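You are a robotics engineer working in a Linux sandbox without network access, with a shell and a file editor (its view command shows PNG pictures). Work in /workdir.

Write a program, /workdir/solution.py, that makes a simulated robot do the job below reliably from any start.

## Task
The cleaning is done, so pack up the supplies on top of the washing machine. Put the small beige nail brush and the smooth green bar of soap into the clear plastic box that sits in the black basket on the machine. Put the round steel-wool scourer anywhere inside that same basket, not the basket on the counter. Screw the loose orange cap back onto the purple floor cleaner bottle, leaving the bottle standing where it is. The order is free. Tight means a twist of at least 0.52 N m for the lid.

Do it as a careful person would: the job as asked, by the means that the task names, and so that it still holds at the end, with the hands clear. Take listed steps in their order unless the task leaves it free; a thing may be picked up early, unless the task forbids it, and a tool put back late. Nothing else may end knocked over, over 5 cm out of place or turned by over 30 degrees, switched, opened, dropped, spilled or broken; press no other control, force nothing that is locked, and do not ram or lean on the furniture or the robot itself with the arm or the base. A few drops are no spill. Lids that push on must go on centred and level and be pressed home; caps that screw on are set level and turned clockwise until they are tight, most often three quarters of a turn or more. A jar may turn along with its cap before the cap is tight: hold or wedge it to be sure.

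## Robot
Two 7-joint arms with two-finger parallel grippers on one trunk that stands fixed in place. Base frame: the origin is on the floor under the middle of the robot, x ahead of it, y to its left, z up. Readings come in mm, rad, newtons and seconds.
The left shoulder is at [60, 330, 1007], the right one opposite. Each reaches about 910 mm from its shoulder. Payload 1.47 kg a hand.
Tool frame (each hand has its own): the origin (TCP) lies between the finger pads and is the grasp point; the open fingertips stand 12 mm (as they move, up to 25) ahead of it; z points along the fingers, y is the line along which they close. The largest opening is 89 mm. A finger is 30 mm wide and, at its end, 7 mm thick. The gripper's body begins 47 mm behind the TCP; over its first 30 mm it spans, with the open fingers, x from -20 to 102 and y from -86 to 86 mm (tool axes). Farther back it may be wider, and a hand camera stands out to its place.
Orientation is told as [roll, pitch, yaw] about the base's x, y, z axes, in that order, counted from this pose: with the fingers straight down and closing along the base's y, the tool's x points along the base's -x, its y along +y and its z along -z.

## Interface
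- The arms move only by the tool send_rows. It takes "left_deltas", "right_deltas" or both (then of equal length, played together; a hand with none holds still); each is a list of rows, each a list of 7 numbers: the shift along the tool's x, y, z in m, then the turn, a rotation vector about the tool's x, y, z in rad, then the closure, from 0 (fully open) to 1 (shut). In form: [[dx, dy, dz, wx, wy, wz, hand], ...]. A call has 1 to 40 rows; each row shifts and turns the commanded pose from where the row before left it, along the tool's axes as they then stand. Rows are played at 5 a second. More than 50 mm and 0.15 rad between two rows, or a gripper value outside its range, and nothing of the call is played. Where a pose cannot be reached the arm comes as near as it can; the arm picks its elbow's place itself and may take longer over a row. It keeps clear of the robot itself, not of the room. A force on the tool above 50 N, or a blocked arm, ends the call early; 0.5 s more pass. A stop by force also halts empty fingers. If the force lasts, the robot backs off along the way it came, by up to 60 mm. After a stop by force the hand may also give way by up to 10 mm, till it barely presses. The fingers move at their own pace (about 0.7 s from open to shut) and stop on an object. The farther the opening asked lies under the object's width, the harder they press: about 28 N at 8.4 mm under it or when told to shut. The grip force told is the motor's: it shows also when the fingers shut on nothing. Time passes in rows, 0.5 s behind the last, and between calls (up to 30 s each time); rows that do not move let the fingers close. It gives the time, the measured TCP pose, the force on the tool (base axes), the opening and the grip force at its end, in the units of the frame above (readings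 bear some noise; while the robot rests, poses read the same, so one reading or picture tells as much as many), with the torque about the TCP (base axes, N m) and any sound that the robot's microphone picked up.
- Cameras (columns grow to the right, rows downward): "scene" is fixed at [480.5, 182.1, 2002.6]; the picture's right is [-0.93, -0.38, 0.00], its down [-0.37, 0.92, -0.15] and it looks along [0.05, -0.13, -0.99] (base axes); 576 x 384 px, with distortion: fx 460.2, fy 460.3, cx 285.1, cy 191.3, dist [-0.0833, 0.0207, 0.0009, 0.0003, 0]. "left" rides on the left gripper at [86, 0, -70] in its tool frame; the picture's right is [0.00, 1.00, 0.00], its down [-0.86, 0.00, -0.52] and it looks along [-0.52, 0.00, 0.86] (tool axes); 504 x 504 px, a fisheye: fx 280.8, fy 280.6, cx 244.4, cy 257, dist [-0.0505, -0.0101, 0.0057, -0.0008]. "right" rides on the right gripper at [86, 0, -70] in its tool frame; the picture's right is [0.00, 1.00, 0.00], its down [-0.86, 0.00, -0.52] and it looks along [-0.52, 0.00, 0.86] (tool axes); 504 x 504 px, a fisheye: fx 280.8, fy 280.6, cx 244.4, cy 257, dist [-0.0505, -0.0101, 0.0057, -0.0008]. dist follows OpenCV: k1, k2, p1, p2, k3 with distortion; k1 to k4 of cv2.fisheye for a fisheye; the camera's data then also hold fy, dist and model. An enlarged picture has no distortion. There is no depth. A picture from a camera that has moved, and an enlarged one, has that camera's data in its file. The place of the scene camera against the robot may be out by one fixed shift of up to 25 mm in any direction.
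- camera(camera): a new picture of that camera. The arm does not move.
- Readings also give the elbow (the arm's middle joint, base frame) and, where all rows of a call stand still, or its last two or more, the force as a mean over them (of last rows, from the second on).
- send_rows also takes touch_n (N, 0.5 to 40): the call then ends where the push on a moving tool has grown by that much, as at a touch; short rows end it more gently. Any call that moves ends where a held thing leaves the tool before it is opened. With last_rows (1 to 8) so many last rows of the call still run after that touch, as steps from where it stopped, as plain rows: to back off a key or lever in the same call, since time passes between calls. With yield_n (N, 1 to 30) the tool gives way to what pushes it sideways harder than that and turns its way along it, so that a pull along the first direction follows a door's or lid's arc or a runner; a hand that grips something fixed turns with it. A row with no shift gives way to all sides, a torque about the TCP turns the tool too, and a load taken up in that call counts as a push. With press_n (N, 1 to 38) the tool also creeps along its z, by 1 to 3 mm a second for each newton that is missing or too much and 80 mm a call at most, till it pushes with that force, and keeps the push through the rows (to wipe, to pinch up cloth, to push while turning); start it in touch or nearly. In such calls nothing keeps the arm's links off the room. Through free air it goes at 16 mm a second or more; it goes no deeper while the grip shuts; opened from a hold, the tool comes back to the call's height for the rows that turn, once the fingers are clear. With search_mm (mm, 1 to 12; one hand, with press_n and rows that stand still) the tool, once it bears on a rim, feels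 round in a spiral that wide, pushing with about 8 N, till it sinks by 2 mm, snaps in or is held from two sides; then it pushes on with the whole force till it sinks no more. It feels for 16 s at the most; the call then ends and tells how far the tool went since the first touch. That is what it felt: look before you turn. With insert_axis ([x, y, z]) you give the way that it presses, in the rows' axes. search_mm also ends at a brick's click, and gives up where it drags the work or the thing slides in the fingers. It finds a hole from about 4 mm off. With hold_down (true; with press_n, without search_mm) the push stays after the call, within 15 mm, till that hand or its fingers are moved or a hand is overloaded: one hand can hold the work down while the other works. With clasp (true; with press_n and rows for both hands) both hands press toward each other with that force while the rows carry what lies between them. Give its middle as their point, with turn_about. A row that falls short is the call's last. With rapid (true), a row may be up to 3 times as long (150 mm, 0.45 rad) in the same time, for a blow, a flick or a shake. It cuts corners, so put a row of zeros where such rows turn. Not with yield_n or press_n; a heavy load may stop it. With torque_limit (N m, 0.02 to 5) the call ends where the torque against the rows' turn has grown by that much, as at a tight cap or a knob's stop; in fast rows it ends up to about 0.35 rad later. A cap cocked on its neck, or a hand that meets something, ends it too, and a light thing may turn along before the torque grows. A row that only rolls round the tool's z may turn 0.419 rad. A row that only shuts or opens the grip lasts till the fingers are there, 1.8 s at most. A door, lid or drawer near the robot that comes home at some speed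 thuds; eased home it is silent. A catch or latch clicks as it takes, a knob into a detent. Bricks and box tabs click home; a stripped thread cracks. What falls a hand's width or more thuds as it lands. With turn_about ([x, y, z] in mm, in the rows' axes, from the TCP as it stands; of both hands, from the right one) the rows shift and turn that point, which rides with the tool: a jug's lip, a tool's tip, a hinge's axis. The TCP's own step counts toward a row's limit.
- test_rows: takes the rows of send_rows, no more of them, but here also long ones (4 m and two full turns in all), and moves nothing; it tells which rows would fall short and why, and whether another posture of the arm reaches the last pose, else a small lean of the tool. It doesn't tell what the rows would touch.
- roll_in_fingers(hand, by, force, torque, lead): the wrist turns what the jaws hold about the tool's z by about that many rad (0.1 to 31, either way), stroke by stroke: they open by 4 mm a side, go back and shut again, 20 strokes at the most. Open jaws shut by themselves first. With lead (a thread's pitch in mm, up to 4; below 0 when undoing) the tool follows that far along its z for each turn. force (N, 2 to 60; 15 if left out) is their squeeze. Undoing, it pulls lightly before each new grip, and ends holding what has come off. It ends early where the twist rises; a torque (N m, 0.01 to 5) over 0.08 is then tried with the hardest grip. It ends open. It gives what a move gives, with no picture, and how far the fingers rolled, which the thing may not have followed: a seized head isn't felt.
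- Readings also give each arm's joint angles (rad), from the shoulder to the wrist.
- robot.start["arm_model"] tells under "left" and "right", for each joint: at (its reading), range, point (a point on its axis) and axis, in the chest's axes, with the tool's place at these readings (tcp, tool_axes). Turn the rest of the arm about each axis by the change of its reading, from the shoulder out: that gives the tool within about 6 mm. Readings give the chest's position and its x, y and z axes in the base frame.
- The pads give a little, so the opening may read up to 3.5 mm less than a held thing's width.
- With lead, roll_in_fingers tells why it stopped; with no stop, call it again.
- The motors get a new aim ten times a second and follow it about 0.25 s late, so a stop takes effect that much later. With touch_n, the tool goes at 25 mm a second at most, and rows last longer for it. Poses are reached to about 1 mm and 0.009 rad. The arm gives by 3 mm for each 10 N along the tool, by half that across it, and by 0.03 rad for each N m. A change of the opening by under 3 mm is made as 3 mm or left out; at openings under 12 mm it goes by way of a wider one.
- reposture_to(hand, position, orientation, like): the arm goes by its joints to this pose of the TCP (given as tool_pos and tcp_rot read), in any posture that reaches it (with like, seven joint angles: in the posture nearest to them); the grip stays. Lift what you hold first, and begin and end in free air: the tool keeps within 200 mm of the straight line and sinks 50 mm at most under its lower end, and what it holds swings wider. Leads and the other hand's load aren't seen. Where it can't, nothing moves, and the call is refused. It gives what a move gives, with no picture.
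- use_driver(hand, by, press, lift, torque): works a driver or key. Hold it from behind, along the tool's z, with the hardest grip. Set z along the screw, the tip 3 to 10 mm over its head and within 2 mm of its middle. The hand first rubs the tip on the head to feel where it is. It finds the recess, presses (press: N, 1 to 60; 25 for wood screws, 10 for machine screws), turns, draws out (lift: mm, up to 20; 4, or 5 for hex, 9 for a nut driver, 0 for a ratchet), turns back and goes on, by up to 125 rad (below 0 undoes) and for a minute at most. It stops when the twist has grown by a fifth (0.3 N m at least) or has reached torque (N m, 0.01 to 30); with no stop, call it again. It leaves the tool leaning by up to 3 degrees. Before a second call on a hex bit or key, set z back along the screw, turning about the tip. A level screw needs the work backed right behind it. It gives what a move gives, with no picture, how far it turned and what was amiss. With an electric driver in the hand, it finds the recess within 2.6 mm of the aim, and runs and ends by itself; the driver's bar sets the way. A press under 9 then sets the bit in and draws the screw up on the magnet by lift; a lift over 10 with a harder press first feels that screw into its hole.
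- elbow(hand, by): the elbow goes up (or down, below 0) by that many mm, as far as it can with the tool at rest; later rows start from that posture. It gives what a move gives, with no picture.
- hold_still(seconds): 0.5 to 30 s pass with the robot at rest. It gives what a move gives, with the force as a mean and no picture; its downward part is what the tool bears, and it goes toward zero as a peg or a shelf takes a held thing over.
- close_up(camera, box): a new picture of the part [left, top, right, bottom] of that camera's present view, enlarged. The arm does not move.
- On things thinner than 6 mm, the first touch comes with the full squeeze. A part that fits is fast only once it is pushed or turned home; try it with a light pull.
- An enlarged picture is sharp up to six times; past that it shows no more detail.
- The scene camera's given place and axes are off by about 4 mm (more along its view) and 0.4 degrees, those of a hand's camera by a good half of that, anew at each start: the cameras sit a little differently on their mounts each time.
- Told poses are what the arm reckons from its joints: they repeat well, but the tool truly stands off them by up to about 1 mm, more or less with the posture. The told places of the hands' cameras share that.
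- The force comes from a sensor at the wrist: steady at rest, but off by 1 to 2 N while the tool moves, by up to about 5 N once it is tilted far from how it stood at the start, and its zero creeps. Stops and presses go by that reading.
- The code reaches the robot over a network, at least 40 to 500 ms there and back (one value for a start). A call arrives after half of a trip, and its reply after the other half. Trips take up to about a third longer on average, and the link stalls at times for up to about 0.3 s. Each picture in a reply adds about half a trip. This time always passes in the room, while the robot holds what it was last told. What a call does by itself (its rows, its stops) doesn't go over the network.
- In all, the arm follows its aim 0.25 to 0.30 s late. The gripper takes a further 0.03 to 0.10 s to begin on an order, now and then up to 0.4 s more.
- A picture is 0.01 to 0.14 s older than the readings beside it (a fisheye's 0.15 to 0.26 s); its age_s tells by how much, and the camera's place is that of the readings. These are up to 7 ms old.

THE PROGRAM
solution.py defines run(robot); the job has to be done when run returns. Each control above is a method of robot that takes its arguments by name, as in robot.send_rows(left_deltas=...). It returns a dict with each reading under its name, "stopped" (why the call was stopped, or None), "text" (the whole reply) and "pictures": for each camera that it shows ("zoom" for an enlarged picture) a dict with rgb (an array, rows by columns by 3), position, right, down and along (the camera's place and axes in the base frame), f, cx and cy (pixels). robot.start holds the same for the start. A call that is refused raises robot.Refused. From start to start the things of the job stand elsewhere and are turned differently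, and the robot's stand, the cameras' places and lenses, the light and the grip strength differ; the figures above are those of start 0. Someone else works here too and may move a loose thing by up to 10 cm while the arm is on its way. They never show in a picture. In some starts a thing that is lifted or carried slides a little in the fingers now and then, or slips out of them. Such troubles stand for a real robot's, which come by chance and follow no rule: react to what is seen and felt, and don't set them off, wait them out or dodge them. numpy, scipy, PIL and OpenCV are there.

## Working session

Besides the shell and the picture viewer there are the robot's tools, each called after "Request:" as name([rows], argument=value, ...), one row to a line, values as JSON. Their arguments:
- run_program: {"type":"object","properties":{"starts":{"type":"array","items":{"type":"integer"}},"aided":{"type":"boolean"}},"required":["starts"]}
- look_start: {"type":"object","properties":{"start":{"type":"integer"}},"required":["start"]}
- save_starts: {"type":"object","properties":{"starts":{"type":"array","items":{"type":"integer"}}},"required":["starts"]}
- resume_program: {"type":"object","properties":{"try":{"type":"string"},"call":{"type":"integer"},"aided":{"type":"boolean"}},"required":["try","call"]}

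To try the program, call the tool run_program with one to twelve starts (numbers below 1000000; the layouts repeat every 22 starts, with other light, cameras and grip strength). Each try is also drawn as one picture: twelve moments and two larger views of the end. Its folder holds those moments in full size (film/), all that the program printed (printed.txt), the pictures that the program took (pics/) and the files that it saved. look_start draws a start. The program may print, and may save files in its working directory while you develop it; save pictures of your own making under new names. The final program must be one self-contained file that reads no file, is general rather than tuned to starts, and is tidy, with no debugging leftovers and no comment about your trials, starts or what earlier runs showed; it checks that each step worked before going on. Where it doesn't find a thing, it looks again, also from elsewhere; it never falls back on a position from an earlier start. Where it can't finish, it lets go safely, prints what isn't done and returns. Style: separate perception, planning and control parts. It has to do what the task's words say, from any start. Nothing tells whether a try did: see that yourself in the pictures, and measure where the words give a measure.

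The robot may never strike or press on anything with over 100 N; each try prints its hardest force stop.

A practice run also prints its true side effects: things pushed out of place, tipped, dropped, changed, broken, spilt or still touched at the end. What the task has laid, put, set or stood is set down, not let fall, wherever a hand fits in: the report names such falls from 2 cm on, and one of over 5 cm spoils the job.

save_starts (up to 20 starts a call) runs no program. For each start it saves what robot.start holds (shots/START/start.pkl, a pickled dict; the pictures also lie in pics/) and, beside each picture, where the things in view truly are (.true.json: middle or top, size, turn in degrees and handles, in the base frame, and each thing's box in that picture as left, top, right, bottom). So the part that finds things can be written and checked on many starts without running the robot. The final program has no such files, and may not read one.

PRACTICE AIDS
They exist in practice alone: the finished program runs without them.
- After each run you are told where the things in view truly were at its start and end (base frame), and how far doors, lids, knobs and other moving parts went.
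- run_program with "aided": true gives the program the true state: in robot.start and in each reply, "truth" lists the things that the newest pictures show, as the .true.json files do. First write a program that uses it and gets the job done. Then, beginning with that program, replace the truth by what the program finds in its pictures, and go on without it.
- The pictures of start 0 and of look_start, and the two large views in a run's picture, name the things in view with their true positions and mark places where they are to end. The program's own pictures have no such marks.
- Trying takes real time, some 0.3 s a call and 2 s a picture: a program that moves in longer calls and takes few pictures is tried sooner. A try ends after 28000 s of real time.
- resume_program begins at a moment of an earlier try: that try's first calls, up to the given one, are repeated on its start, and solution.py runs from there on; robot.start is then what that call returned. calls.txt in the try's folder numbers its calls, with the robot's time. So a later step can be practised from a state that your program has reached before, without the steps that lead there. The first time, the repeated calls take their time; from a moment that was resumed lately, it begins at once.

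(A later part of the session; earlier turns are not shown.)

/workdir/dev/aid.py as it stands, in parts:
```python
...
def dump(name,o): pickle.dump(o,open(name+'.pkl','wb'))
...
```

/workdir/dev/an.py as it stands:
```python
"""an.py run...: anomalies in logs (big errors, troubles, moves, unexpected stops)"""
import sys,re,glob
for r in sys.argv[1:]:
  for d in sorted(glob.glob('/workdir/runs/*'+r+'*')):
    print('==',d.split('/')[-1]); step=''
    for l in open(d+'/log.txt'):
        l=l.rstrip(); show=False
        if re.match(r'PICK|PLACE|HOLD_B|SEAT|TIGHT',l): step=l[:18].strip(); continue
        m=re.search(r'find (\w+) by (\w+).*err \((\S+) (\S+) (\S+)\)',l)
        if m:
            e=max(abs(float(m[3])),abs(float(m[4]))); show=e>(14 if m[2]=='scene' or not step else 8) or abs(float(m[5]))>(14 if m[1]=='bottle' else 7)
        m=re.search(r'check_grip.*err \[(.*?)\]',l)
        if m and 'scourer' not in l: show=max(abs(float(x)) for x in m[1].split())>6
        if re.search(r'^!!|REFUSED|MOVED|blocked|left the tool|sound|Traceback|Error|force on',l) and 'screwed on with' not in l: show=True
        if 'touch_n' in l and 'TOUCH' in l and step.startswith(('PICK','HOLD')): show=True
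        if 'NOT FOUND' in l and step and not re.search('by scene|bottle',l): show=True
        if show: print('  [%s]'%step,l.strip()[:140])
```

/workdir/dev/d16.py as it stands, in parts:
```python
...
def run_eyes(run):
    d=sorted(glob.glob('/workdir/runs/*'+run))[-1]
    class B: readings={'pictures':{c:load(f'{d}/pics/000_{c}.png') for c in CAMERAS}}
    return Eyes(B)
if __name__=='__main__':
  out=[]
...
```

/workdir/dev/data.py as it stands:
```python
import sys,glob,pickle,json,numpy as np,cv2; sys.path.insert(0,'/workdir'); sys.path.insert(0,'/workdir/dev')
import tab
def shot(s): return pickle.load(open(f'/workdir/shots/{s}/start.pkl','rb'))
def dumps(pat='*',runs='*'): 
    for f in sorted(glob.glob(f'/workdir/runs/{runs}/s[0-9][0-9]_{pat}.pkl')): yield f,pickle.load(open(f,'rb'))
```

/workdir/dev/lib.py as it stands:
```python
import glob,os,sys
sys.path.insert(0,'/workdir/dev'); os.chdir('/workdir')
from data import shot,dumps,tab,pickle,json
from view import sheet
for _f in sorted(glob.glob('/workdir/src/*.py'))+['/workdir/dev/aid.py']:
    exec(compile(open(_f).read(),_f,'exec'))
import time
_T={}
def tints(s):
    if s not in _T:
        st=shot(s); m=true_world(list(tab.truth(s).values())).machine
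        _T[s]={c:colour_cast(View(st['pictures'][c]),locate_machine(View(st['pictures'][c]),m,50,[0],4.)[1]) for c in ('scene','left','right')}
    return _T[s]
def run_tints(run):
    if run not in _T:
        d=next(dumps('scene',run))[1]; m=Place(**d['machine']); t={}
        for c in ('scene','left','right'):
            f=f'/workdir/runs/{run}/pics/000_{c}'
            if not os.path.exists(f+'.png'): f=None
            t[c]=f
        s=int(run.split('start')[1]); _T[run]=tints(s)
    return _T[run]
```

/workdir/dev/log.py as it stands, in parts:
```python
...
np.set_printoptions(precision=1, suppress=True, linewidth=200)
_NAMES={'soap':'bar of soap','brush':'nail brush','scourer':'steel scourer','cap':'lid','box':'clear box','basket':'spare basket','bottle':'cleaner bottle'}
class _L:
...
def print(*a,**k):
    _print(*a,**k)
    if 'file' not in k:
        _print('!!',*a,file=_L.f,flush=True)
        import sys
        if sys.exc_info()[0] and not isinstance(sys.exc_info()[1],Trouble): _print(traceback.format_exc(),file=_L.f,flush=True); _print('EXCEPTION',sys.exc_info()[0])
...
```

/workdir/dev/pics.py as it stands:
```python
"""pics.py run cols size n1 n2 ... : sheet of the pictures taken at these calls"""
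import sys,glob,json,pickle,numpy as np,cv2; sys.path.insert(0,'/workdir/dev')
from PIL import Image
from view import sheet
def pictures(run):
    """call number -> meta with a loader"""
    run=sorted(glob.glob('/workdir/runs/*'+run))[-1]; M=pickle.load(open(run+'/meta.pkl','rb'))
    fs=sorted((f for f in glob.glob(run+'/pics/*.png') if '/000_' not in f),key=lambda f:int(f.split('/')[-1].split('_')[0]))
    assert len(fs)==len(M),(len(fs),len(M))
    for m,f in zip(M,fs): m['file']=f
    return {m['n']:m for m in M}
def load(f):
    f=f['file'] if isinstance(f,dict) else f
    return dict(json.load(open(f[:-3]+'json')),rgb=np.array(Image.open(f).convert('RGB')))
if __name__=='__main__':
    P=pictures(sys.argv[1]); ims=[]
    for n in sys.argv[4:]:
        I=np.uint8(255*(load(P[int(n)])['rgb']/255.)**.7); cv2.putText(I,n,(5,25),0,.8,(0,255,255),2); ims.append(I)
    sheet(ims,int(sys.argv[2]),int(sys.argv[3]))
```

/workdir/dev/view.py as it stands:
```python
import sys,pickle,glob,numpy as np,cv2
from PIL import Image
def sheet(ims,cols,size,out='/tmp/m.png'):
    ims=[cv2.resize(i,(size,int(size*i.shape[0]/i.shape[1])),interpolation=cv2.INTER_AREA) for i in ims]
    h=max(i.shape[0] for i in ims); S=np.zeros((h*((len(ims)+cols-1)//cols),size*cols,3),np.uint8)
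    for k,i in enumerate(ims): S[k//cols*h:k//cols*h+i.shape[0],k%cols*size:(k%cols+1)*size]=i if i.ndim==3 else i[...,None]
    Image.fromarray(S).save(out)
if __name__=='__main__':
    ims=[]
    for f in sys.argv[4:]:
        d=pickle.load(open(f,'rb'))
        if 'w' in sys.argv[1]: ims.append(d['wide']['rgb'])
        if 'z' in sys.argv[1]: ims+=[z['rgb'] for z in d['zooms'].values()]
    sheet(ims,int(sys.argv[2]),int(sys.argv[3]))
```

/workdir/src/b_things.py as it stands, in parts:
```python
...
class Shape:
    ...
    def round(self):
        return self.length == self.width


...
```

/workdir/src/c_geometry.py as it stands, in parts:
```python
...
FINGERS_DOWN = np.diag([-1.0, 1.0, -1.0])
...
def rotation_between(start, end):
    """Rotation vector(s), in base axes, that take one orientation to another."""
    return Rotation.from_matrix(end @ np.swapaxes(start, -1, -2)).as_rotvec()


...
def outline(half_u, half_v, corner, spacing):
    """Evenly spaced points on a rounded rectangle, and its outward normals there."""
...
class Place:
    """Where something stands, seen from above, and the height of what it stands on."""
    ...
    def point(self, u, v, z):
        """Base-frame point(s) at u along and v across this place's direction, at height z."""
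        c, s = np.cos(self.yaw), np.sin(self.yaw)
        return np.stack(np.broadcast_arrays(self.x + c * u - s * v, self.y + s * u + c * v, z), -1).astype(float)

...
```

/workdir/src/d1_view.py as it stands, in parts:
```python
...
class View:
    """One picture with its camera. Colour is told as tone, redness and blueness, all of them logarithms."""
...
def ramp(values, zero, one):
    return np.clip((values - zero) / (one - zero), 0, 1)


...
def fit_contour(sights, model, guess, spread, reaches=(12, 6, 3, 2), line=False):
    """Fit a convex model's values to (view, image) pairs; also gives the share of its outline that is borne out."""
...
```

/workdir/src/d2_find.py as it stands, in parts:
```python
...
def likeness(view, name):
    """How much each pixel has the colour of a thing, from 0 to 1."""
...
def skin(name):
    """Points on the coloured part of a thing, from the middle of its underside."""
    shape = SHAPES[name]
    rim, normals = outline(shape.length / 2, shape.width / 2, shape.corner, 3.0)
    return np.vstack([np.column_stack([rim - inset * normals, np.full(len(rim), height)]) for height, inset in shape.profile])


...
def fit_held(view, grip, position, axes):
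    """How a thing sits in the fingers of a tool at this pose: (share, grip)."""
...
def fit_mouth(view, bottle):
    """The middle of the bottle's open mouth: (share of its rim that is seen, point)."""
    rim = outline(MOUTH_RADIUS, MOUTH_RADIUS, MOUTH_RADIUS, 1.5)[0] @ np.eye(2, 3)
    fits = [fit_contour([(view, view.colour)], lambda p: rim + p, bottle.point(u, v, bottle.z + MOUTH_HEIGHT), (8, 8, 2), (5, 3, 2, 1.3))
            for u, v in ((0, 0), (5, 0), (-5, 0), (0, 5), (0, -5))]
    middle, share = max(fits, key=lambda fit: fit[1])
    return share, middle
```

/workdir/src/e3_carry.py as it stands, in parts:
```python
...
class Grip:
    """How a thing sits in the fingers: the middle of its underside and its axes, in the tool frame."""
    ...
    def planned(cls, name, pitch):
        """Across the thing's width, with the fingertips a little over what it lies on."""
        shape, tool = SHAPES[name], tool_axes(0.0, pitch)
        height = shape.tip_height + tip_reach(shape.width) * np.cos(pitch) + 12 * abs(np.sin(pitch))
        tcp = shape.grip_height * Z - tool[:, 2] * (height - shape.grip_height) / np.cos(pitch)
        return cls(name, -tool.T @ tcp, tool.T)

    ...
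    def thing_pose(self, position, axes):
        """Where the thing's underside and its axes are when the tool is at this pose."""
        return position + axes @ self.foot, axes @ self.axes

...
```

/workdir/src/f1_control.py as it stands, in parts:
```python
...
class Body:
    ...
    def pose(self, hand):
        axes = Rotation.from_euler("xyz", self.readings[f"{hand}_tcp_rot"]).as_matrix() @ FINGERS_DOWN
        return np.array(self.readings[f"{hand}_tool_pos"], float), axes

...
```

```bash
cd /workdir && python3 dev/an.py 020_start112 | head -24; awk '/^SEAT/{f=1} /^SEEK/{f=0} f' runs/020_start112/log.txt | cut -c1-190 | head -44
```

```text
== 020_start112
  [SEAT_CAP left] check_grip cap change [1.1 0.  6.1] 22.2 shift -1.4 err [-2.9 -0.4  8.5] tilt 1
  [TIGHTEN_CAP left] !! Trouble: the fingers did not get hold of the cap on the bottle
  [HOLD_BOTTLE left] !! Trouble: the cap is no longer on the bottle
  [HOLD_BOTTLE left] find cap by right #87 NOT FOUND
  [HOLD_BOTTLE left] find cap by left #88 NOT FOUND
  [HOLD_BOTTLE left] find cap by left #94 NOT FOUND
  [HOLD_BOTTLE left] find cap by right #95 NOT FOUND
  [HOLD_BOTTLE left] find cap by right #100 NOT FOUND
  [HOLD_BOTTLE left] find cap by left #104 NOT FOUND
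  [HOLD_BOTTLE left] !! Trouble: the cap cannot be found
  [HOLD_BOTTLE left] find cap by left #109 NOT FOUND
  [HOLD_BOTTLE left] find cap by right #110 NOT FOUND
  [HOLD_BOTTLE left] find cap by left #113 NOT FOUND
  [HOLD_BOTTLE left] find cap by right #114 NOT FOUND
  [HOLD_BOTTLE left] find cap by right #119 NOT FOUND
  [HOLD_BOTTLE left] find cap by left #123 NOT FOUND
  [HOLD_BOTTLE left] !! Trouble: the cap cannot be found
  [HOLD_BOTTLE left] find cap by left #128 NOT FOUND
  [HOLD_BOTTLE left] find cap by right #129 NOT FOUND
  [HOLD_BOTTLE left] find cap by left #132 NOT FOUND
  [HOLD_BOTTLE left] find cap by right #133 NOT FOUND
  [HOLD_BOTTLE left] find cap by right #138 NOT FOUND
  [HOLD_BOTTLE left] find cap by left #142 NOT FOUND
SEAT_CAP left
    fit_held 0.66  
    check_grip cap change [1.1 0.  6.1] 22.2 shift -1.4 err [-2.9 -0.4  8.5] tilt 1 
    fit_mouth 0.93  
    mouth [ 450.   156.9 1084.7] 
  #49 t56 send_r l  [ 449.8  135.  1139.6] w 39.1 28.1 F [-0.2, 0.2, -0.1] -0.02 
  #50 t59 send_r l {'touch_n': 3} [ 450.6  134.8 1122.7] w 39.1 27.9 F [0.2, 0.1, 0.2] -0.03 stopped in row 8 (left hand): TOUCH
  #51 t61 send_r l  [ 449.5  135.3 1122.9] w 58.0 0.0 F [0.1, 0.1, -0.2] 0.02 
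  #52 t64 send_r l  [ 451.2  156.6 1110.1] w 58.0 0.2 F [0.0, 0.1, -0.2] 0.01 
TIGHTEN_CAP left
  #53 t66 send_r l  [ 450.2  156.4 1109.7] w 58.3 0.2 F [-0.5, -0.2, 0.0] -0.01 
  #54 t68 send_r l  [ 449.9  153.1 1113.9] w 44.9 27.7 F [-3.5, -4.4, 5.2] -0.03 
!! Trouble: the fingers did not get hold of the cap on the bottle
RECOVER
  #55 t70 hold_s r  [450.9 146.2 985.6] w 60.0 27.2 F [2.9, 1.9, -0.4] -0.12 
  #56 t72 send_r l  [ 450.   152.9 1114.2] w 58.3 0.0 F [-0.3, -0.2, -0.3] 0.0 
  #57 t75 send_r l  [ 452.2  160.  1160.5] w 58.3 0.1 F [0.0, 0.3, -0.3] -0.01 
  #58 t77 send_r r  [449.6 146.  985.7] w 84.0 0.0 F [-0.5, -0.1, -0.1] -0.09 
  #59 t80 send_r r  [450.   68.8 985.6] w 84.0 0.1 F [-0.5, 0.5, -0.2] -0.09 
    find box by scene #60 (754 122 142) err (-2 -6 0) tilt None z 858 
    find bottle by scene #61 NOT FOUND 
HOLD_BOTTLE left
REST right
  #62 t86 repost r  [ 467.6   13.8 1183.7] w 84.0 0.0 F [-0.5, 0.6, -0.6] -0.09 
  #63 t89 repost r  [ 460.2 -303.  1214.4] w 84.0 0.0 F [0.0, 0.2, -0.1] -0.02 
  #64 t92 repost r  [ 195.6 -563.4 1289.7] w 84.0 0.0 F [-0.2, 0.4, 0.0] 0.0 
  #65 t96 repost l  [ 450.3  158.1 1166.1] w 58.3 0.1 F [-0.1, 0.2, -0.4] -0.01 
    find bottle by left #67 (451 158 84) err (-1 1 -1) tilt 0 z 974 
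  #68 t100 repost r  [ 408.8 -305.4 1229.3] w 84.0 0.2 F [-0.1, 0.0, -0.3] -0.02 
  #69 t102 repost r  [ 371.7  -15.2 1247.6] w 84.0 0.0 F [-0.8, 0.6, -0.2] -0.11 
  #70 t104 repost r  [444.7  65.7 984.7] w 84.0 0.1 F [-0.3, 0.2, -0.4] -0.06 
    find bottle by right #72 (450 161 92) err (-2 4 7) tilt 0 z 974 
    check_bottle (451 158 84) err (-1 1 -1) tilt 0 z 974 
  #75 t109 send_r r {'touch_n': 3} [450.  145.4 985.1] w 84.0 0.0 F [-0.5, 0.0, -0.6] -0.1 
  #76 t110 send_r r  [450.1 145.2 985. ] w 68.0 0.1 F [-0.8, 0.0, -0.5] -0.13 
  #77 t112 send_r r  [449.9 145.  985.1] w 60.0 27.6 F [-1.6, -0.1, -0.2] -0.11 
    fit_thing 0.01 (453 161) 
    cap_on_neck None {'name': 'lid', 'centre': [697.0, -217.0, 870.0], 'size': [40.0, 40.0, 24.0], 'yaw': -37.0, 'tilt': 90, 'foot_top_z': [847.0, 892.0]} 
!! Trouble: the cap is no longer on the bottle
RECOVER
  #80 t114 hold_s r  [449.8 145.  985.1] w 60.0 27.3 F [-0.8, -0.5, 0.0] -0.09 
  #81 t115 send_r l  [ 450.1  157.9 1166.1] w 58.3 0.1 F [-0.1, 0.2, -0.3] 0.01 
  #82 t116 send_r l  [ 450.1  157.9 1166.1] w 58.3 0.0 F [-0.3, 0.1, -0.4] 0.0 
  #83 t118 send_r r  [450.4 144.7 985.5] w 83.5 0.1 F [-0.3, 0.1, -0.3] -0.07 
```

```bash
cd /workdir && awk '/^PICK/{f=1} /^SEAT/{exit} f' runs/020_start112/log.txt | grep -v repost | cut -c1-150 | head -24; grep -h "check_grip cap" runs/0{18,19,20}_*/log.txt | cut -c16-90 | head -30; python3 - <<'EOF'
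import sys; sys.path.insert(0,'dev')
from pics import *
P=pictures('020_start112'); print([(n,m['k']['camera'][0]+m['c'][1]) for n,m in P.items() if 40<n<50])
EOF
```

```text
PICK left cap 20
  #18 t16 send_r l  [ 357.9  158.  1232. ] w 66.8 0.1 F [-0.1, 0.1, -0.1] 0.0 
    fit_thing 0.92 (448 61) 
    find cap by left #21 (448 61 0) err (-2 1 0) tilt 0 z 862 
    find bottle by left #22 (451 160 84) err (-1 3 -1) tilt 0 z 974 
  #23 t21 send_r l  [446.9  54.4 932.9] w 66.8 0.0 F [-0.1, 0.1, 0.1] 0.0 
    fit_thing 0.88 (448 61) 
    find cap by left #25 (448 61 0) err (-2 1 0) tilt 0 z 862 
    find bottle by left #26 (449 161 90) err (-3 4 5) tilt 0 z 974 
  #27 t23 send_r l  [446.3  53.  933. ] w 66.8 0.0 F [-0.1, 0.1, 0.0] -0.01 
  #28 t26 send_r l {'touch_n': 3} [446.2  53.9 882.9] w 66.8 0.0 F [0.0, 0.2, 0.0] 0.0 
  #29 t27 send_r l  [446.3  54.  883. ] w 39.1 28.0 F [0.2, 0.1, -0.2] 0.02 
  #30 t30 send_r l  [447.8  53.7 988.3] w 39.1 28.2 F [0.0, 0.2, -0.4] -0.01 
HOLD_BOTTLE left
REST right
    find bottle by left #34 (449 157 87) err (-3 -0 2) tilt 0 z 974 
  #35 t39 send_r r  [ 194.4 -564.  1289.8] w 84.0 0.0 F [-0.1, 0.0, 0.3] 0.0 
    find bottle by right #40 (450 161 92) err (-2 4 7) tilt 0 z 974 
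    check_bottle (450 158 87) err (-2 1 2) tilt 0 z 974 
  #43 t51 send_r r {'touch_n': 3} [449.3 146.5 985.4] w 84.0 0.1 F [-0.2, 0.2, -0.2] -0.05 
  #44 t52 send_r r  [449.3 146.3 985.3] w 68.0 0.0 F [-0.5, -0.2, -0.2] -0.09 
  #45 t54 send_r r  [449.9 145.6 985.6] w 60.0 27.8 F [1.5, -1.0, -0.2] -0.05 
cap change [-0.6  0.   2.9] -0.5 shift -1.9 err [0.5 0.3 2.9] tilt 0 
cap change [ 0.1  0.  -0.3] -1.2 shift -3.1 err [-0.4 -0.1  0.5] tilt 0 
cap change [-0.3 -0.  -2.2] -0.7 shift 0.9 err [ 3.1  0.2 -2.4] tilt 0 
cap change [-1.5 -0.  -1.2] -0.1 shift 2.5 err [ 1.9  0.2 -1.5] tilt 0 
cap change [ 0.8 -0.   1.5] -0.7 shift 0.1 err [ 1.1 -0.2  2.8] tilt 1 
cap change [ 0.8  0.  -1.2] -1.0 shift -0.8 err [-1.5  1.5 -0.4] tilt 0 
cap change [0.6 0.  2.6] 0.1 shift -1.8 err [1.  0.1 2.7] tilt 0 
cap change [-1.4 -0.  -0.2] -0.9 shift 2.2 err [ 2.5  0.5 -1.5] tilt 0 
cap change [-0.   0.  -0.1] -1.5 shift -0.7 err [-1.1  1.7 -1. ] tilt 0 
cap change [0.8 0.  0.8] 0.0 shift -0.8 err [-0.6 -0.3  1.2] tilt 0 
cap change [ 1.2 -0.  -0.8] -1.0 shift 1.1 err [-0.5 -0.2  0. ] tilt 0 
cap change [-2.  0.  1.] -0.7 shift 0.9 err [-1.7 -0.1  0.4] tilt 1 
cap change [-0.2 -0.  -1.5] -1.5 shift 1.0 err [-0.2 -0.   0.2] tilt 6 
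cap change [1.1 0.  6.1] 22.2 shift -1.4 err [-2.9 -0.4  8.5] tilt 1 
cap change [0.4 0.  4.1] -0.2 shift -0.5 err [ 0.  -0.2  5.2] tilt 0 
cap change [-0.5 -0.   0.7] -0.1 shift 0.9 err [ 1.  -0.7 -0.5] tilt 0 
cap change [-1.   0.   1.4] -0.3 shift -0.0 err [-0.7 -0.1  0.1] tilt 0 
cap change [-6.  -0.   4.2] 1.7 shift 1.9 err [-6.8  0.2  7.1] tilt 3 
cap change [-0.1  0.  -0.3] 0.3 shift 2.5 err [-5.8  0.8  7.6] tilt 3 
cap change [-3.6  0.   2.5] 0.6 shift 1.2 err [-10.3  -0.2  10.3] tilt 2 
cap change [-0.8 -0.   4.4] 3.2 shift 1.3 err [-10.2   0.6  16.9] tilt 20 
cap change [-2.   0.  -2.1] -1.2 shift -1.2 err [-1.  -0.7 -2.6] tilt 0 
cap change [-2. -0. -2.] -0.9 shift 1.0 err [ 0.5 -0.3 -1.6] tilt 0 
cap change [ 0.4 -0.   4.5] -0.1 shift 3.5 err [1.  0.  3.7] tilt 1 
cap change [-0.2  0.  -2.7] 0.9 shift -0.5 err [ 2.4 -0.4 -3.4] tilt 0 
cap change [-1.1 -0.  -1.1] -1.1 shift 1.7 err [1.3 0.4 0.7] tilt 0 
[(41, 'la'), (42, 'ra'), (46, 'la'), (47, 'll'), (48, 'll')]
```

```bash
cd /workdir && awk '/^SEAT/{f=1} /^RECOVER/{exit} f' runs/020_start116/log.txt | cut -c1-200 | sed 's/stopped in row/r/'; grep -B1 -A3 "^SEAT" runs/020_start120/log.txt | cut -c1-140; grep "fit_mouth" runs/020_start120/log.txt; cat > /tmp/s.py <<'EOF'
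import sys; sys.path.insert(0,'/workdir/dev')
from lib import *
from pics import pictures,load
ims=[]
for run in ('020_start112','020_start116','020_start120','020_start113'):
    P=pictures(run); log=open(glob.glob('runs/'+run)[0]+'/log.txt').read()
    import re
    n0=int(re.findall(r'#(\d+)',log[:log.index('SEAT_CAP')])[-1])
    for n in (n0+2,n0+3):
        m=P[n]; p=load(m); I=np.uint8(255*(p['rgb']/255.)**.7); cv2.putText(I,run[-3:]+' %d'%n,(5,25),0,.8,(0,255,255),2); ims.append(I)
sheet(ims,4,380)
EOF
python3 /tmp/s.py
```

```text
SEAT_CAP left
    fit_held 0.45  
    check_grip cap change [-6.  -0.   4.2] 1.7 shift 1.9 err [-6.8  0.2  7.1] tilt 3 
    fit_mouth 0.93  
    mouth [ 448.2  150.4 1084. ] 
  #55 t64 send_r l  [ 455.   137.  1140.9] w 38.9 28.2 F [-0.1, 0.1, -0.2] -0.01 
  #56 t66 send_r l {'touch_n': 3} [ 455.4  136.9 1128.4] w 38.9 28.2 F [-0.1, 0.0, 0.2] -0.01 r 7 (left hand): TOUCH
  #57 t68 send_r l {'press_n': 8} [ 455.5  136.8 1128.4] w 38.9 27.6 F [-0.2, 0.5, 7.6] 0.0 
  #58 t85 send_r l {'press_n': 8, 'search_mm': 5} [ 460.7  134.8 1128.2] w 38.9 27.8 F [0.7, 2.3, 7.4] -0.05  the left tool went since the first touch: [5.2, -2.2, -0.1]
  #59 t87 send_r l  [ 450.5  143.1 1164.3] w 38.9 28.0 F [0.2, -0.2, -0.6] -0.01 
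    fit_held 0.46  
    check_grip cap change [-0.1  0.  -0.3] 0.3 shift 2.5 err [-5.8  0.8  7.6] tilt 3 
    fit_mouth 0.92  
    mouth [ 447.6  150.  1083.9] 
  #63 t89 send_r l  [ 455.   137.2 1140.8] w 38.9 27.5 F [-0.3, 0.2, -0.3] -0.01 
  #64 t91 send_r l {'touch_n': 3} [ 455.3  137.  1128.2] w 38.9 28.1 F [0.1, 0.4, 0.6] -0.01 r 7 (left hand): TOUCH
  #65 t92 send_r l {'press_n': 8} [ 455.3  137.  1128.2] w 38.9 27.9 F [0.0, 0.7, 7.9] -0.02 
  #66 t109 send_r l {'press_n': 8, 'search_mm': 5} [ 460.2  134.6 1128.2] w 38.9 28.4 F [0.7, 3.1, 7.7] -0.07  the left tool went since the first touch: [5.1, -2.3, 0.1]
  #67 t111 send_r l  [ 451.   143.3 1164.4] w 38.9 27.3 F [-0.3, -0.4, -0.5] -0.04 
    fit_held 0.42  
    check_grip cap change [-3.6  0.   2.5] 0.6 shift 1.2 err [-10.3  -0.2  10.3] tilt 2 
    fit_mouth 0.92  
    mouth [ 448.6  151.2 1084.1] 
  #71 t113 send_r l  [ 458.9  134.8 1141.6] w 38.9 27.9 F [0.0, 0.2, -0.2] 0.0 
  #72 t116 send_r l {'touch_n': 3} [ 458.4  134.6 1128.1] w 38.9 28.0 F [-0.2, -0.2, 0.0] -0.02 r 7 (left hand): TOUCH
  #73 t117 send_r l {'press_n': 8} [ 458.3  134.4 1128.1] w 38.9 28.3 F [0.2, 0.2, 7.3] -0.03 
  #74 t134 send_r l {'press_n': 8, 'search_mm': 5} [ 461.4  139.5 1127.9] w 38.9 27.5 F [-2.5, 1.1, 8.0] -0.01  the left tool went since the first touch: [2.8, 5.1, 0.0]
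  #75 t136 send_r l  [ 452.3  145.3 1164.2] w 38.9 28.0 F [0.3, 0.2, -0.3] 0.01 
!! Trouble: the cap does not go onto the neck
  #42 t55 send_r r  [375.5 236.7 984.4] w 63.2 27.7 F [-1.5, 1.4, -0.3] 0.01 
SEAT_CAP left
    fit_held 0.75  
    check_grip cap change [-0.2  0.  -2.7] 0.9 shift -0.5 err [ 2.4 -0.4 -3.4] tilt 0 
    fit_mouth 0.32  
    fit_mouth 0.32  
```

View /tmp/m.png

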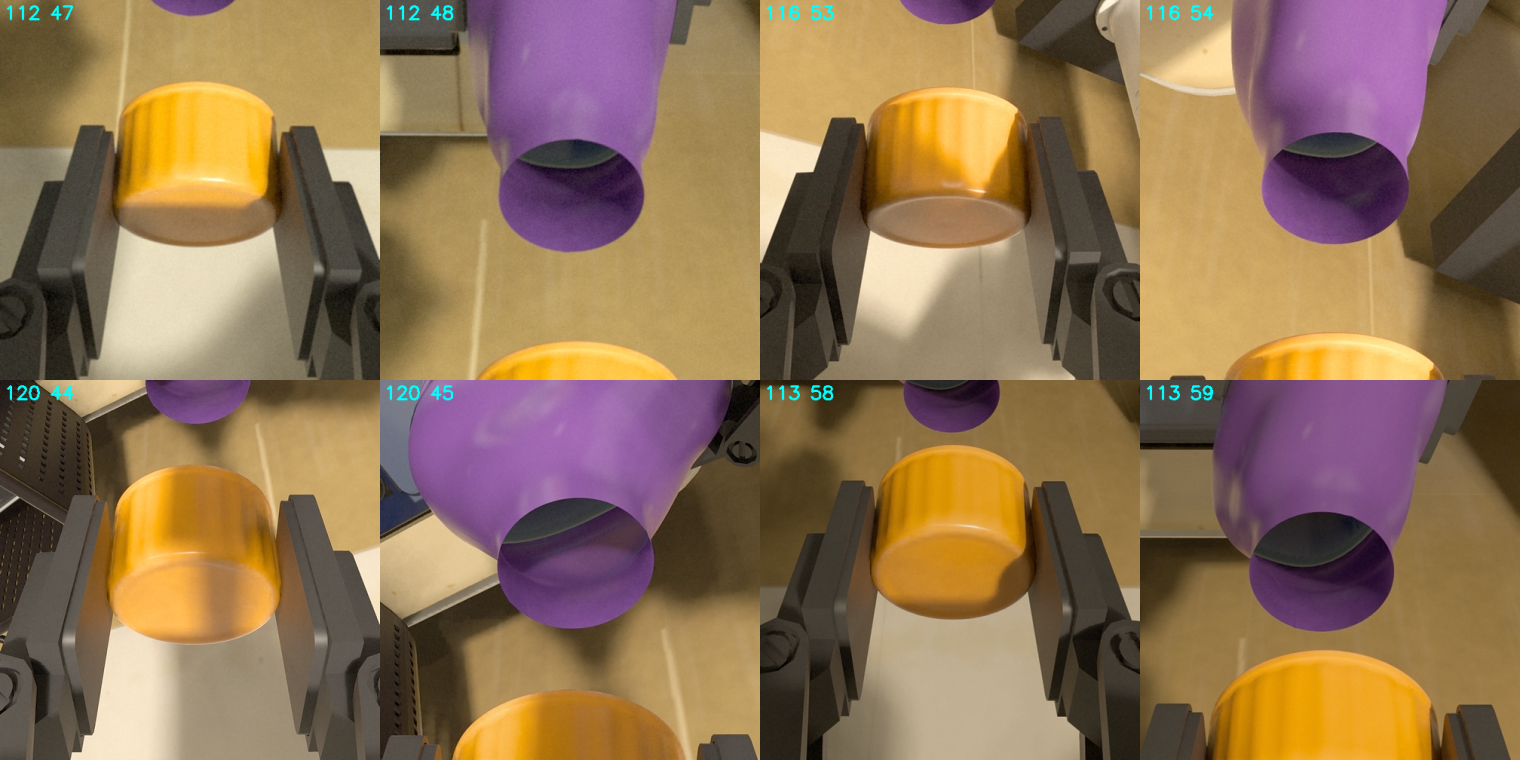

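```bash
cd /workdir && export OMP_NUM_THREADS=1 && cat > dev/d18.py <<'EOF'
"""cap-in-hand and mouth close-ups of runs -> cases"""
from d16 import *
import re
def cases():
    C=[]
    for d in sorted(glob.glob('/workdir/runs/0[12][0-9]_*')):
        if not os.path.exists(d+'/log.txt') or not os.path.exists(d+'/meta.pkl'): continue
        log=open(d+'/log.txt').read()
        if 'SEAT_CAP' not in log or 'fit_mouth' not in log: continue
        run=d.split('/')[-1]; f='/tmp/case_%s.pkl'%run
        if not os.path.exists(f):
            try: P=pictures(run)
            except AssertionError: continue
            head=log[:log.index('SEAT_CAP')]; n0=int(re.findall(r'#(\d+)',head)[-1]); h,pitch=re.findall(r'PICK (\w+) cap (\S+)',head)[-1]
            e=run_eyes(run); T={}
            for n,m in P.items():
                if n<=n0+3:
                    for t in m['truth'] or []: T[t['name']]=t
            if 'lid' not in T or n0+3 not in P: continue
            st=P[n0+2]['st']; pose=(np.array(st[h+'_tool_pos']),Rotation.from_euler('xyz',st[h+'_tcp_rot']).as_matrix()@FINGERS_DOWN)
            b=re.findall(r'check_bottle \((\S+) (\S+) (\S+)\)',head)[-1]
            pickle.dump(dict(run=run,cap=load(P[n0+2]),mouth=load(P[n0+3]),tint=e.cameras[h].tint,pose=pose,pitch=np.radians(float(pitch)),T=T,bottle=[float(b[0]),float(b[1]),np.radians(float(b[2]))]),open(f,'wb'))
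        C.append(pickle.load(open(f,'rb')))
    return C
if __name__=='__main__':
    for c in cases():
        g=Grip.planned('cap',c['pitch']); p,R=c['pose']; s,seen=fit_held(View(c['cap'],tint=c['tint']),g,p,R)
        s2,m=fit_mouth(View(c['mouth'],tint=c['tint']),Place(*c['bottle']))
        tc=np.array(c['T']['lid']['centre']); tm=np.r_[c['T']['cleaner bottle']['centre'][:2],1084.5]
        A=R@g.axes; ec=A.T@(p+R@seen.middle-tc); em=A.T@(m-tm); e0=A.T@(p+R@g.middle-tc)
        print(c['run'][:3],c['run'][-3:],'%3.0f cap %.2f'%(np.degrees(c['pitch']),s),'plan',e0.round(0),'fit',ec.round(0),'%.0f'%np.degrees(rotation_between(g.axes,seen.axes)[1]),'mouth %.2f'%s2,em.round(0),'rel',(ec-em)[:2].round(1))
EOF
python3 dev/d18.py 2>&1 | sed 's/\. /  /g; s/\.\]/]/g; s/  */ /g'; grep -h "check_grip" runs/0{19,20}_*/log.txt | grep -v "scourer\|cap" | awk '{print $2, $NF}' | sort | uniq -c | awk '$3>4{printf "%s:%s(%s) ",$2,$3,$1}'
```

```text
Traceback (most recent call last):
 File "/workdir/dev/d18.py", line 26, in <module>
 for c in cases():
 ~~~~~^^
 File "/workdir/dev/d18.py", line 20, in cases
 st=P[n0+2]['st']; pose=(np.array(st[h+'_tool_pos']),Rotation.from_euler('xyz',st[h+'_tcp_rot']).as_matrix()@FINGERS_DOWN)
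 ~~^^^^^^^^^^^^^^^
KeyError: 'left_tool_pos'
brush:13(2) brush:14(4) brush:15(1) brush:167(2) brush:17(1) brush:171(1) brush:173(1) brush:21(6) brush:24(1) brush:26(1) brush:28(2) brush:5(1) brush:6(3) brush:7(2) soap:10(5) soap:11(3) soap:13(3) soap:14(2) soap:15(1) soap:19(1) soap:5(1) soap:6(5) soap:7(7) soap:8(4) soap:9(4) 
```

```bash
cd /workdir && export OMP_NUM_THREADS=1 && python3 - <<'EOF'
s=open('dev/d18.py').read()
s=s.replace("st=P[n0+2]['st'];","st=[m['st'] for m in pickle.load(open(d+'/moves.pkl','rb')) if m['n']<=n0 and h+'_tool_pos' in m['st']][-1];")
open('dev/d18.py','w').write(s)
EOF
python3 dev/d18.py 2>&1 | sed 's/\. /  /g; s/\.\]/]/g; s/  */ /g'; grep "check_grip brush\|check_grip soap" runs/0{19,20}_*/log.txt | awk '$NF>12' | cut -c15-17,42-130 | head -30
```

```text
Traceback (most recent call last):
 File "/workdir/dev/d18.py", line 26, in <module>
 for c in cases():
 ~~~~~^^
 File "/workdir/dev/d18.py", line 20, in cases
 st=[m['st'] for m in pickle.load(open(d+'/moves.pkl','rb')) if m['n']<=n0 and h+'_tool_pos' in m['st']][-1]; pose=(np.array(st[h+'_tool_pos']),Rotation.from_euler('xyz',st[h+'_tcp_rot']).as_matrix()@FINGERS_DOWN)
 ~~~~^^^^^^^^^^^^^^^^^^^^^
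FileNotFoundError: [Errno 2] No such file or directory: '/workdir/runs/013_start100/moves.pkl'
101brush change [-1.9  0.   4.6] 1.7 shift -1.7 err [ 1.  -2.   2.2] tilt 28 
101brush change [0.2 0.  1.4] 1.1 shift -2.2 err [ 1.  -2.5  2.5] tilt 28 
106soap change [ 0.2 -0.   0.4] 0.3 shift -0.5 err [-1.   3.   0.3] tilt 14 
106brush change [0.5 0.  4.2] 0.0 shift -3.4 err [2.1 1.2 1.6] tilt 14 
106brush change [-0.1 -0.   0.4] -0.1 shift -3.4 err [1.3 1.7 2. ] tilt 14 
106brush change [-0.5  0.   2.6] 0.9 shift -0.5 err [-0.5  1.1 -1.2] tilt 17 
106brush change [-1.1 -0.   0.5] -1.3 shift -0.2 err [-0.7  1.2 -1.9] tilt 14 
110soap change [-1.7 -0.   3.2] -0.1 shift 0.2 err [-1.5  0.1  4. ] tilt 13 
110soap change [-0.1  0.   0.2] -0.5 shift 0.1 err [-2.   0.1  4.5] tilt 13 
111brush change [ 1.8 -0.   3. ] 0.9 shift 1.8 err [ 0.1 -2.5 -0.9] tilt 21 
111brush change [0.  0.  0.9] 1.4 shift 1.6 err [ 0.8 -2.6 -0.3] tilt 21 
114brush change [-3.   0.   3.1] 0.0 shift 1.9 err [ 1.2 -2.  -2.3] tilt 15 
114brush change [-0.3  0.   2.2] -0.0 shift 1.0 err [ 0.9 -2.5 -0.7] tilt 14 
115soap change [ 1.1  0.  -0.3] 1.3 shift 0.2 err [-0.8 -1.7  2.4] tilt 13 
117soap change [-1.3 -0.  -3.6] 2.4 shift -1.0 err [-1.  -0.6 -0.9] tilt 15 
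117brush change [0.5 0.  2.2] 1.1 shift -1.0 err [ 0.8 -3.  -3.4] tilt 21 
117brush change [ 0.5  0.  -0.5] 0.1 shift -1.5 err [ 1.  -2.8 -3.8] tilt 21 
118brush change [ 1.5 -0.   2.4] -1.9 shift 0.4 err [-0.   1.6 -0.2] tilt 13 
118brush change [1.9 0.  0.7] 2.8 shift 0.6 err [1.6 1.5 1.2] tilt 13 
119soap change [0.6 0.  1.3] -1.0 shift 4.0 err [0.1 2.2 3.3] tilt 14 
119soap change [-1.3  0.   0.8] -10.6 shift 3.4 err [0.3 1.3 5.5] tilt 19 
119brush change [-2.1  0.   0.5] -0.0 shift -0.5 err [ 0.7  1.5 -1.7] tilt 21 
119brush change [-0. -0.  0.] -0.5 shift -0.4 err [ 0.7  1.  -2.3] tilt 21 
119brush change [-1.6 -0.   7.3] 0.6 shift 3.4 err [ 1.4 -1.4  2.9] tilt 24 
119brush change [-0.9  0.   0.7] -0.3 shift 3.3 err [ 1.7 -1.8  3.5] tilt 26 
121brush change [-1.8  0.  14.2] -0.6 shift -0.2 err [-0.7  0.1 10.4] tilt 167 
121brush change [ 0.1 -0.   0.1] 0.1 shift 0.1 err [ 0.1 -0.3 10.5] tilt 167 
121brush change [-11.1  -0.   13.8] -7.1 shift 1.7 err [-4.7  0.8 12.2] tilt 171 
121brush change [ 0.3  0.  -0.2] 0.3 shift 1.7 err [-5.   0.7 12.1] tilt 173 
```

```bash
cd /workdir && export OMP_NUM_THREADS=1 && sed -i "s#not os.path.exists(d+'/meta.pkl')#not os.path.exists(d+'/moves.pkl')#" dev/d18.py && python3 dev/d18.py 2>&1 | sed 's/\. /  /g; s/\.\]/]/g; s/  */ /g'
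```

```text
018 101 10 cap 0.70 plan [-0 0 0] fit [-1 2 -2] 20 mouth 0.80 [ 3 3 -3] rel [-4.6 -1 ]
018 102 10 cap 0.66 plan [ 1 -0 -1] fit [ 1 3 -2] 13 mouth 0.86 [ 4 5 -0] rel [-3.1 -2.5]
018 103 10 cap 0.64 plan [-2 0 1] fit [-2 -0 1] 13 mouth 0.69 [-2 -0 2] rel [0.8 0 ]
018 104 10 cap 0.47 plan [-3 0 1] fit [-0 -2 -1] 13 mouth 0.83 [-2 -7 2] rel [1.5 5 ]
018 105 20 cap 0.38 plan [ 1 -0 -2] fit [ 0 -2 -14] 0 mouth 0.82 [-3 -0 1] rel [ 2.7 -1.8]
018 106 0 cap 0.74 plan [ 2 2 -1] fit [1 2 0] -1 mouth 0.64 [1 2 1] rel [0 0.3]
019 101 10 cap 0.67 plan [ 0 0 -0] fit [-2 2 -2] 21 mouth 0.80 [ 2 1 -2] rel [-3.9 1.2]
019 104 10 cap 0.62 plan [-3 1 2] fit [-1 -2 0] 12 mouth 0.87 [ 2 -1 0] rel [-2.7 -0.9]
019 106 0 cap 0.72 plan [1 2 1] fit [1 2 1] -2 mouth 0.64 [2 2 1] rel [-0.4 0.5]
020 110 20 cap 0.39 plan [ 2 -0 -1] fit [ 2 -2 -12] -0 mouth 0.70 [-0 0 0] rel [ 2.7 -2.3]
020 111 0 cap 0.68 plan [ 0 -0 -2] fit [ 0 -1 -0] -1 mouth 0.90 [ 4 -2 0] rel [-3.8 0.5]
020 112 20 cap 0.39 plan [ 1 -0 -1] fit [ 3 -1 -14] 0 mouth 0.93 [0 2 0] rel [ 2.9 -3 ]
020 113 10 cap 0.69 plan [ 1 -0 -1] fit [-0 0 -7] 14 mouth 0.82 [-3 -1 -0] rel [2.8 1.1]
020 114 20 cap 0.34 plan [ 0 -1 1] fit [ 2 -4 -12] -0 mouth 0.82 [-2 -2 2] rel [ 3.7 -2.8]
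020 115 20 cap 0.33 plan [ 1 -0 1] fit [ 3 -1 -11] 1 mouth 0.95 [-1 -0 1] rel [ 3.2 -1 ]
020 116 20 cap 0.32 plan [ 1 0 -3] fit [ 3 -1 -16] -13 mouth 0.93 [-1 -2 0] rel [3.8 0.4]
020 117 10 cap 0.61 plan [ 0 -1 0] fit [3 1 0] 13 mouth 0.57 [2 2 1] rel [ 0.9 -1.4]
020 118 10 cap 0.58 plan [-2 -0 -0] fit [ 1 -2 -0] 13 mouth 0.78 [3 1 0] rel [-2.3 -2.1]
020 119 10 cap 0.60 plan [0 0 1] fit [-1 -4 -6] 13 mouth 0.74 [ 1 -2 -2] rel [-2 -1.4]
020 120 10 cap 0.71 plan [-2 -0 1] fit [-2 0 4] 22 mouth 0.38 [-2 2 1] rel [ 0 -2.1]
020 121 10 cap 0.62 plan [-2 0 -2] fit [-1 -1 -2] 13 mouth 0.88 [ 2 -1 -0] rel [-3 -0.7]
```

```bash
cd /workdir && export OMP_NUM_THREADS=1 && sed -i "s#Grip.planned('cap',c\['pitch'\])#Grip.planned('cap',-c['pitch'])#" dev/d18.py && python3 dev/d18.py 2>&1 | sed 's/\. /  /g; s/\.\]/]/g; s/  */ /g' | cut -d' ' -f2-; cat > /tmp/s.py <<'EOF'
import sys; sys.path.insert(0,'/workdir/dev')
from d18 import *
ims=[]
for c in cases():
    if c['run'][-3:] in ('112','116','120','105','104','114') and c['run'][:3]!='019':
        v=View(c['cap'],tint=c['tint']); ims.append(np.uint8(255*np.dstack([likeness(v,'cap'),ramp(v.redness,0,.6),ramp(-v.blueness,0,1.5)])))
sheet(ims,6,250)
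EOF
python3 /tmp/s.py
```

```text
101 10 cap 0.71 plan [-1 0 -0] fit [ 0 2 -3] -1 mouth 0.80 [ 4 3 -1] rel [-4.1 -0.9]
102 10 cap 0.67 plan [ 1 -0 -1] fit [ 0 3 -0] -1 mouth 0.86 [4 5 1] rel [-3.4 -2.4]
103 10 cap 0.63 plan [-3 0 -0] fit [-3 -1 2] -1 mouth 0.69 [-3 -0 1] rel [-0.5 -0.3]
104 10 cap 0.52 plan [-3 0 -0] fit [-2 -2 1] -0 mouth 0.83 [-2 -7 1] rel [0 4.6]
105 20 cap 0.58 plan [ 0 -0 -1] fit [-0 -0 -3] -1 mouth 0.82 [-3 -0 -1] rel [ 2.5 -0.1]
106 0 cap 0.74 plan [ 2 2 -1] fit [1 2 0] -1 mouth 0.64 [1 2 1] rel [0 0.3]
101 10 cap 0.69 plan [-0 0 -0] fit [-1 2 -3] 0 mouth 0.80 [ 3 1 -1] rel [-3.4 1.2]
104 10 cap 0.61 plan [-4 1 1] fit [-3 -2 1] -1 mouth 0.87 [ 1 -1 1] rel [-4.1 -0.4]
106 0 cap 0.72 plan [1 2 1] fit [1 2 1] -2 mouth 0.64 [2 2 1] rel [-0.4 0.5]
110 20 cap 0.62 plan [ 1 -0 0] fit [ 1 0 -1] 0 mouth 0.70 [-1 0 -0] rel [ 1.5 -0 ]
111 0 cap 0.68 plan [ 0 -0 -2] fit [ 0 -1 -0] -1 mouth 0.90 [ 4 -2 0] rel [-3.8 0.5]
112 20 cap 0.66 plan [ 0 -0 -0] fit [ 6 1 -7] 22 mouth 0.93 [-0 2 0] rel [ 5.8 -1.3]
113 10 cap 0.73 plan [ 1 -0 -1] fit [ 1 0 -5] -0 mouth 0.82 [-3 -1 -1] rel [3.5 1.4]
114 20 cap 0.64 plan [-2 -1 1] fit [-1 -2 0] -0 mouth 0.82 [-3 -2 1] rel [1.7 0.1]
115 20 cap 0.59 plan [-1 -0 1] fit [ 1 -0 0] -0 mouth 0.95 [-1 -0 1] rel [ 1.9 -0.1]
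116 20 cap 0.45 plan [ 1 0 -2] fit [ 9 -2 -4] 2 mouth 0.93 [-1 -2 -0] rel [9.5 0 ]
117 10 cap 0.59 plan [-1 -1 0] fit [1 1 3] -1 mouth 0.57 [1 2 2] rel [-0.5 -1.4]
118 10 cap 0.59 plan [-2 -0 -1] fit [-1 -1 1] -1 mouth 0.78 [3 1 1] rel [-3.6 -1.8]
119 10 cap 0.62 plan [-1 0 1] fit [-0 -3 -4] -0 mouth 0.74 [ 2 -2 -1] rel [-2.1 -1.1]
120 10 cap 0.75 plan [-3 -0 0] fit [-3 0 3] 1 mouth 0.38 [-2 2 1] rel [-0.6 -2 ]
121 10 cap 0.61 plan [-2 0 -2] fit [-1 -1 -1] -1 mouth 0.88 [ 2 -1 1] rel [-3.2 -0.6]
```

View /tmp/m.png

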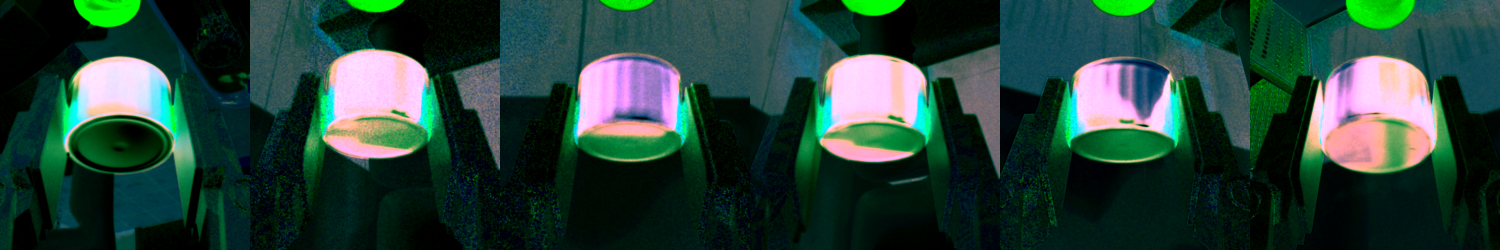

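```bash
cd /workdir && export OMP_NUM_THREADS=1 && cat > dev/d19.py <<'EOF'
from d18 import *
def fit_level(view, points, sz, reaches):
    fits = [fit_contour([(view, view.colour)], lambda p: points + p, (u, v, 0), (8, 8, sz), reaches) for u, v in ((0, 0), (5, 0), (-5, 0), (0, 5), (0, -5))]
    shift, share = max(fits, key=lambda fit: fit[1])
    return share, shift
C=cases()
for sz in (0.3,1.0):
  E=[]
  for c in C:
    g=Grip.planned('cap',-c['pitch']); p,R=c['pose']; foot,A=g.thing_pose(p,R); b=Place(*c['bottle'])
    s,d=fit_level(View(c['cap'],tint=c['tint']),foot+skin('cap')@A.T,sz,(5,3,2,1.3))
    m0=b.point(0,0,1084.5); s2,d2=fit_level(View(c['mouth'],tint=c['tint']),m0+outline(16.5,16.5,16.5,1.5)[0]@np.eye(2,3),sz,(5,3,2,1.3))
    tc=np.array(c['T']['lid']['centre']); tm=np.r_[c['T']['cleaner bottle']['centre'][:2],1084.5]
    rel=A.T@((p+R@g.middle+d-tc)-(m0+d2-tm)); E.append([s,s2,*rel[:2],*(A.T@d)])
  E=np.array(E); np.set_printoptions(linewidth=200,precision=2,suppress=True)
  print(sz,'shares',np.sort(E[:,0])[:5],np.sort(E[:,1])[:5]); print(E[:,2].round(0).astype(int),E[:,2].std().round(1)); print(E[:,3].round(0).astype(int)); print('dx',E[:,4].round(0).astype(int))
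EOF
python3 dev/d19.py; for d in runs/0{18,19,20}_*; do awk '/^PICK.*cap/{p=$NF} /^SEAT/{f=1} /^TIGHT|^RECOV/{if(f)exit} f&&/touch_n|press_n/{gsub(/[][]/," "); for(i=1;i<=NF;i++) if($i=="w") z=z" "$(i-1)} END{printf "%s:%s | ", p, z}' $d/log.txt; done
```

```text
0.3 shares [0.36 0.39 0.4  0.41 0.43] [0.45 0.46 0.56 0.58 0.58]
[-6 -4  1  1  1  1 -5 -4 -1  0 -3  0  1  0  0  4  4 -2 -5  2 -2] 2.7
[-1 -3  0  5  0  0  1  0  0  0  0 -1  2  0  0  1 -2 -2 -1 -1 -1]
dx [-2  0  2  3 -3  0 -2  2  0 -2  1 -1 -3  0  0  1  6  4 -3  3  2]
1.0 shares [0.39 0.39 0.44 0.44 0.45] [0.41 0.45 0.59 0.6  0.61]
[-6 -4  1  1  2  0 -5 -4 -1  1 -3  1  1  1  1  4  3 -2 -5  2 -3] 2.8
[-1 -2  0  4  0  0  1  0  0  0  0 -2  2  0  1  1 -1 -1 -1 -1 -1]
dx [-1  0  2  2 -2  0 -2  1  0 -1  1  1 -3  0  1  1  6  3 -3  3  1]
10: 1130.9 1130.8 1113.7 | 10: 1131.1 1130.9 1113.7 | 10: 1112. | 10: 1130.5 1114.6 | 20: 1130.1 1130. 1112.7 | 0: 1110.5 | 10: 1113.7 | 10: 1113.8 | 0: 1111.7 | 20: 1130.8 1130.7 1113.5 | 0: 1112.2 | 20: 1122.7 | 10: 1129.7 1129.6 1112.2 | 20: 1113.9 | 20: 1131.9 1131.7 1114.8 | 20: 1128.4 1128.4 1128.2 1128.2 1128.2 1128.2 1128.1 1128.1 1127.9 | 10: 1113.6 | 10: 1113. | 10: 1131. 1131. 1114. | 10: | 10: 1111.9 | 
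```

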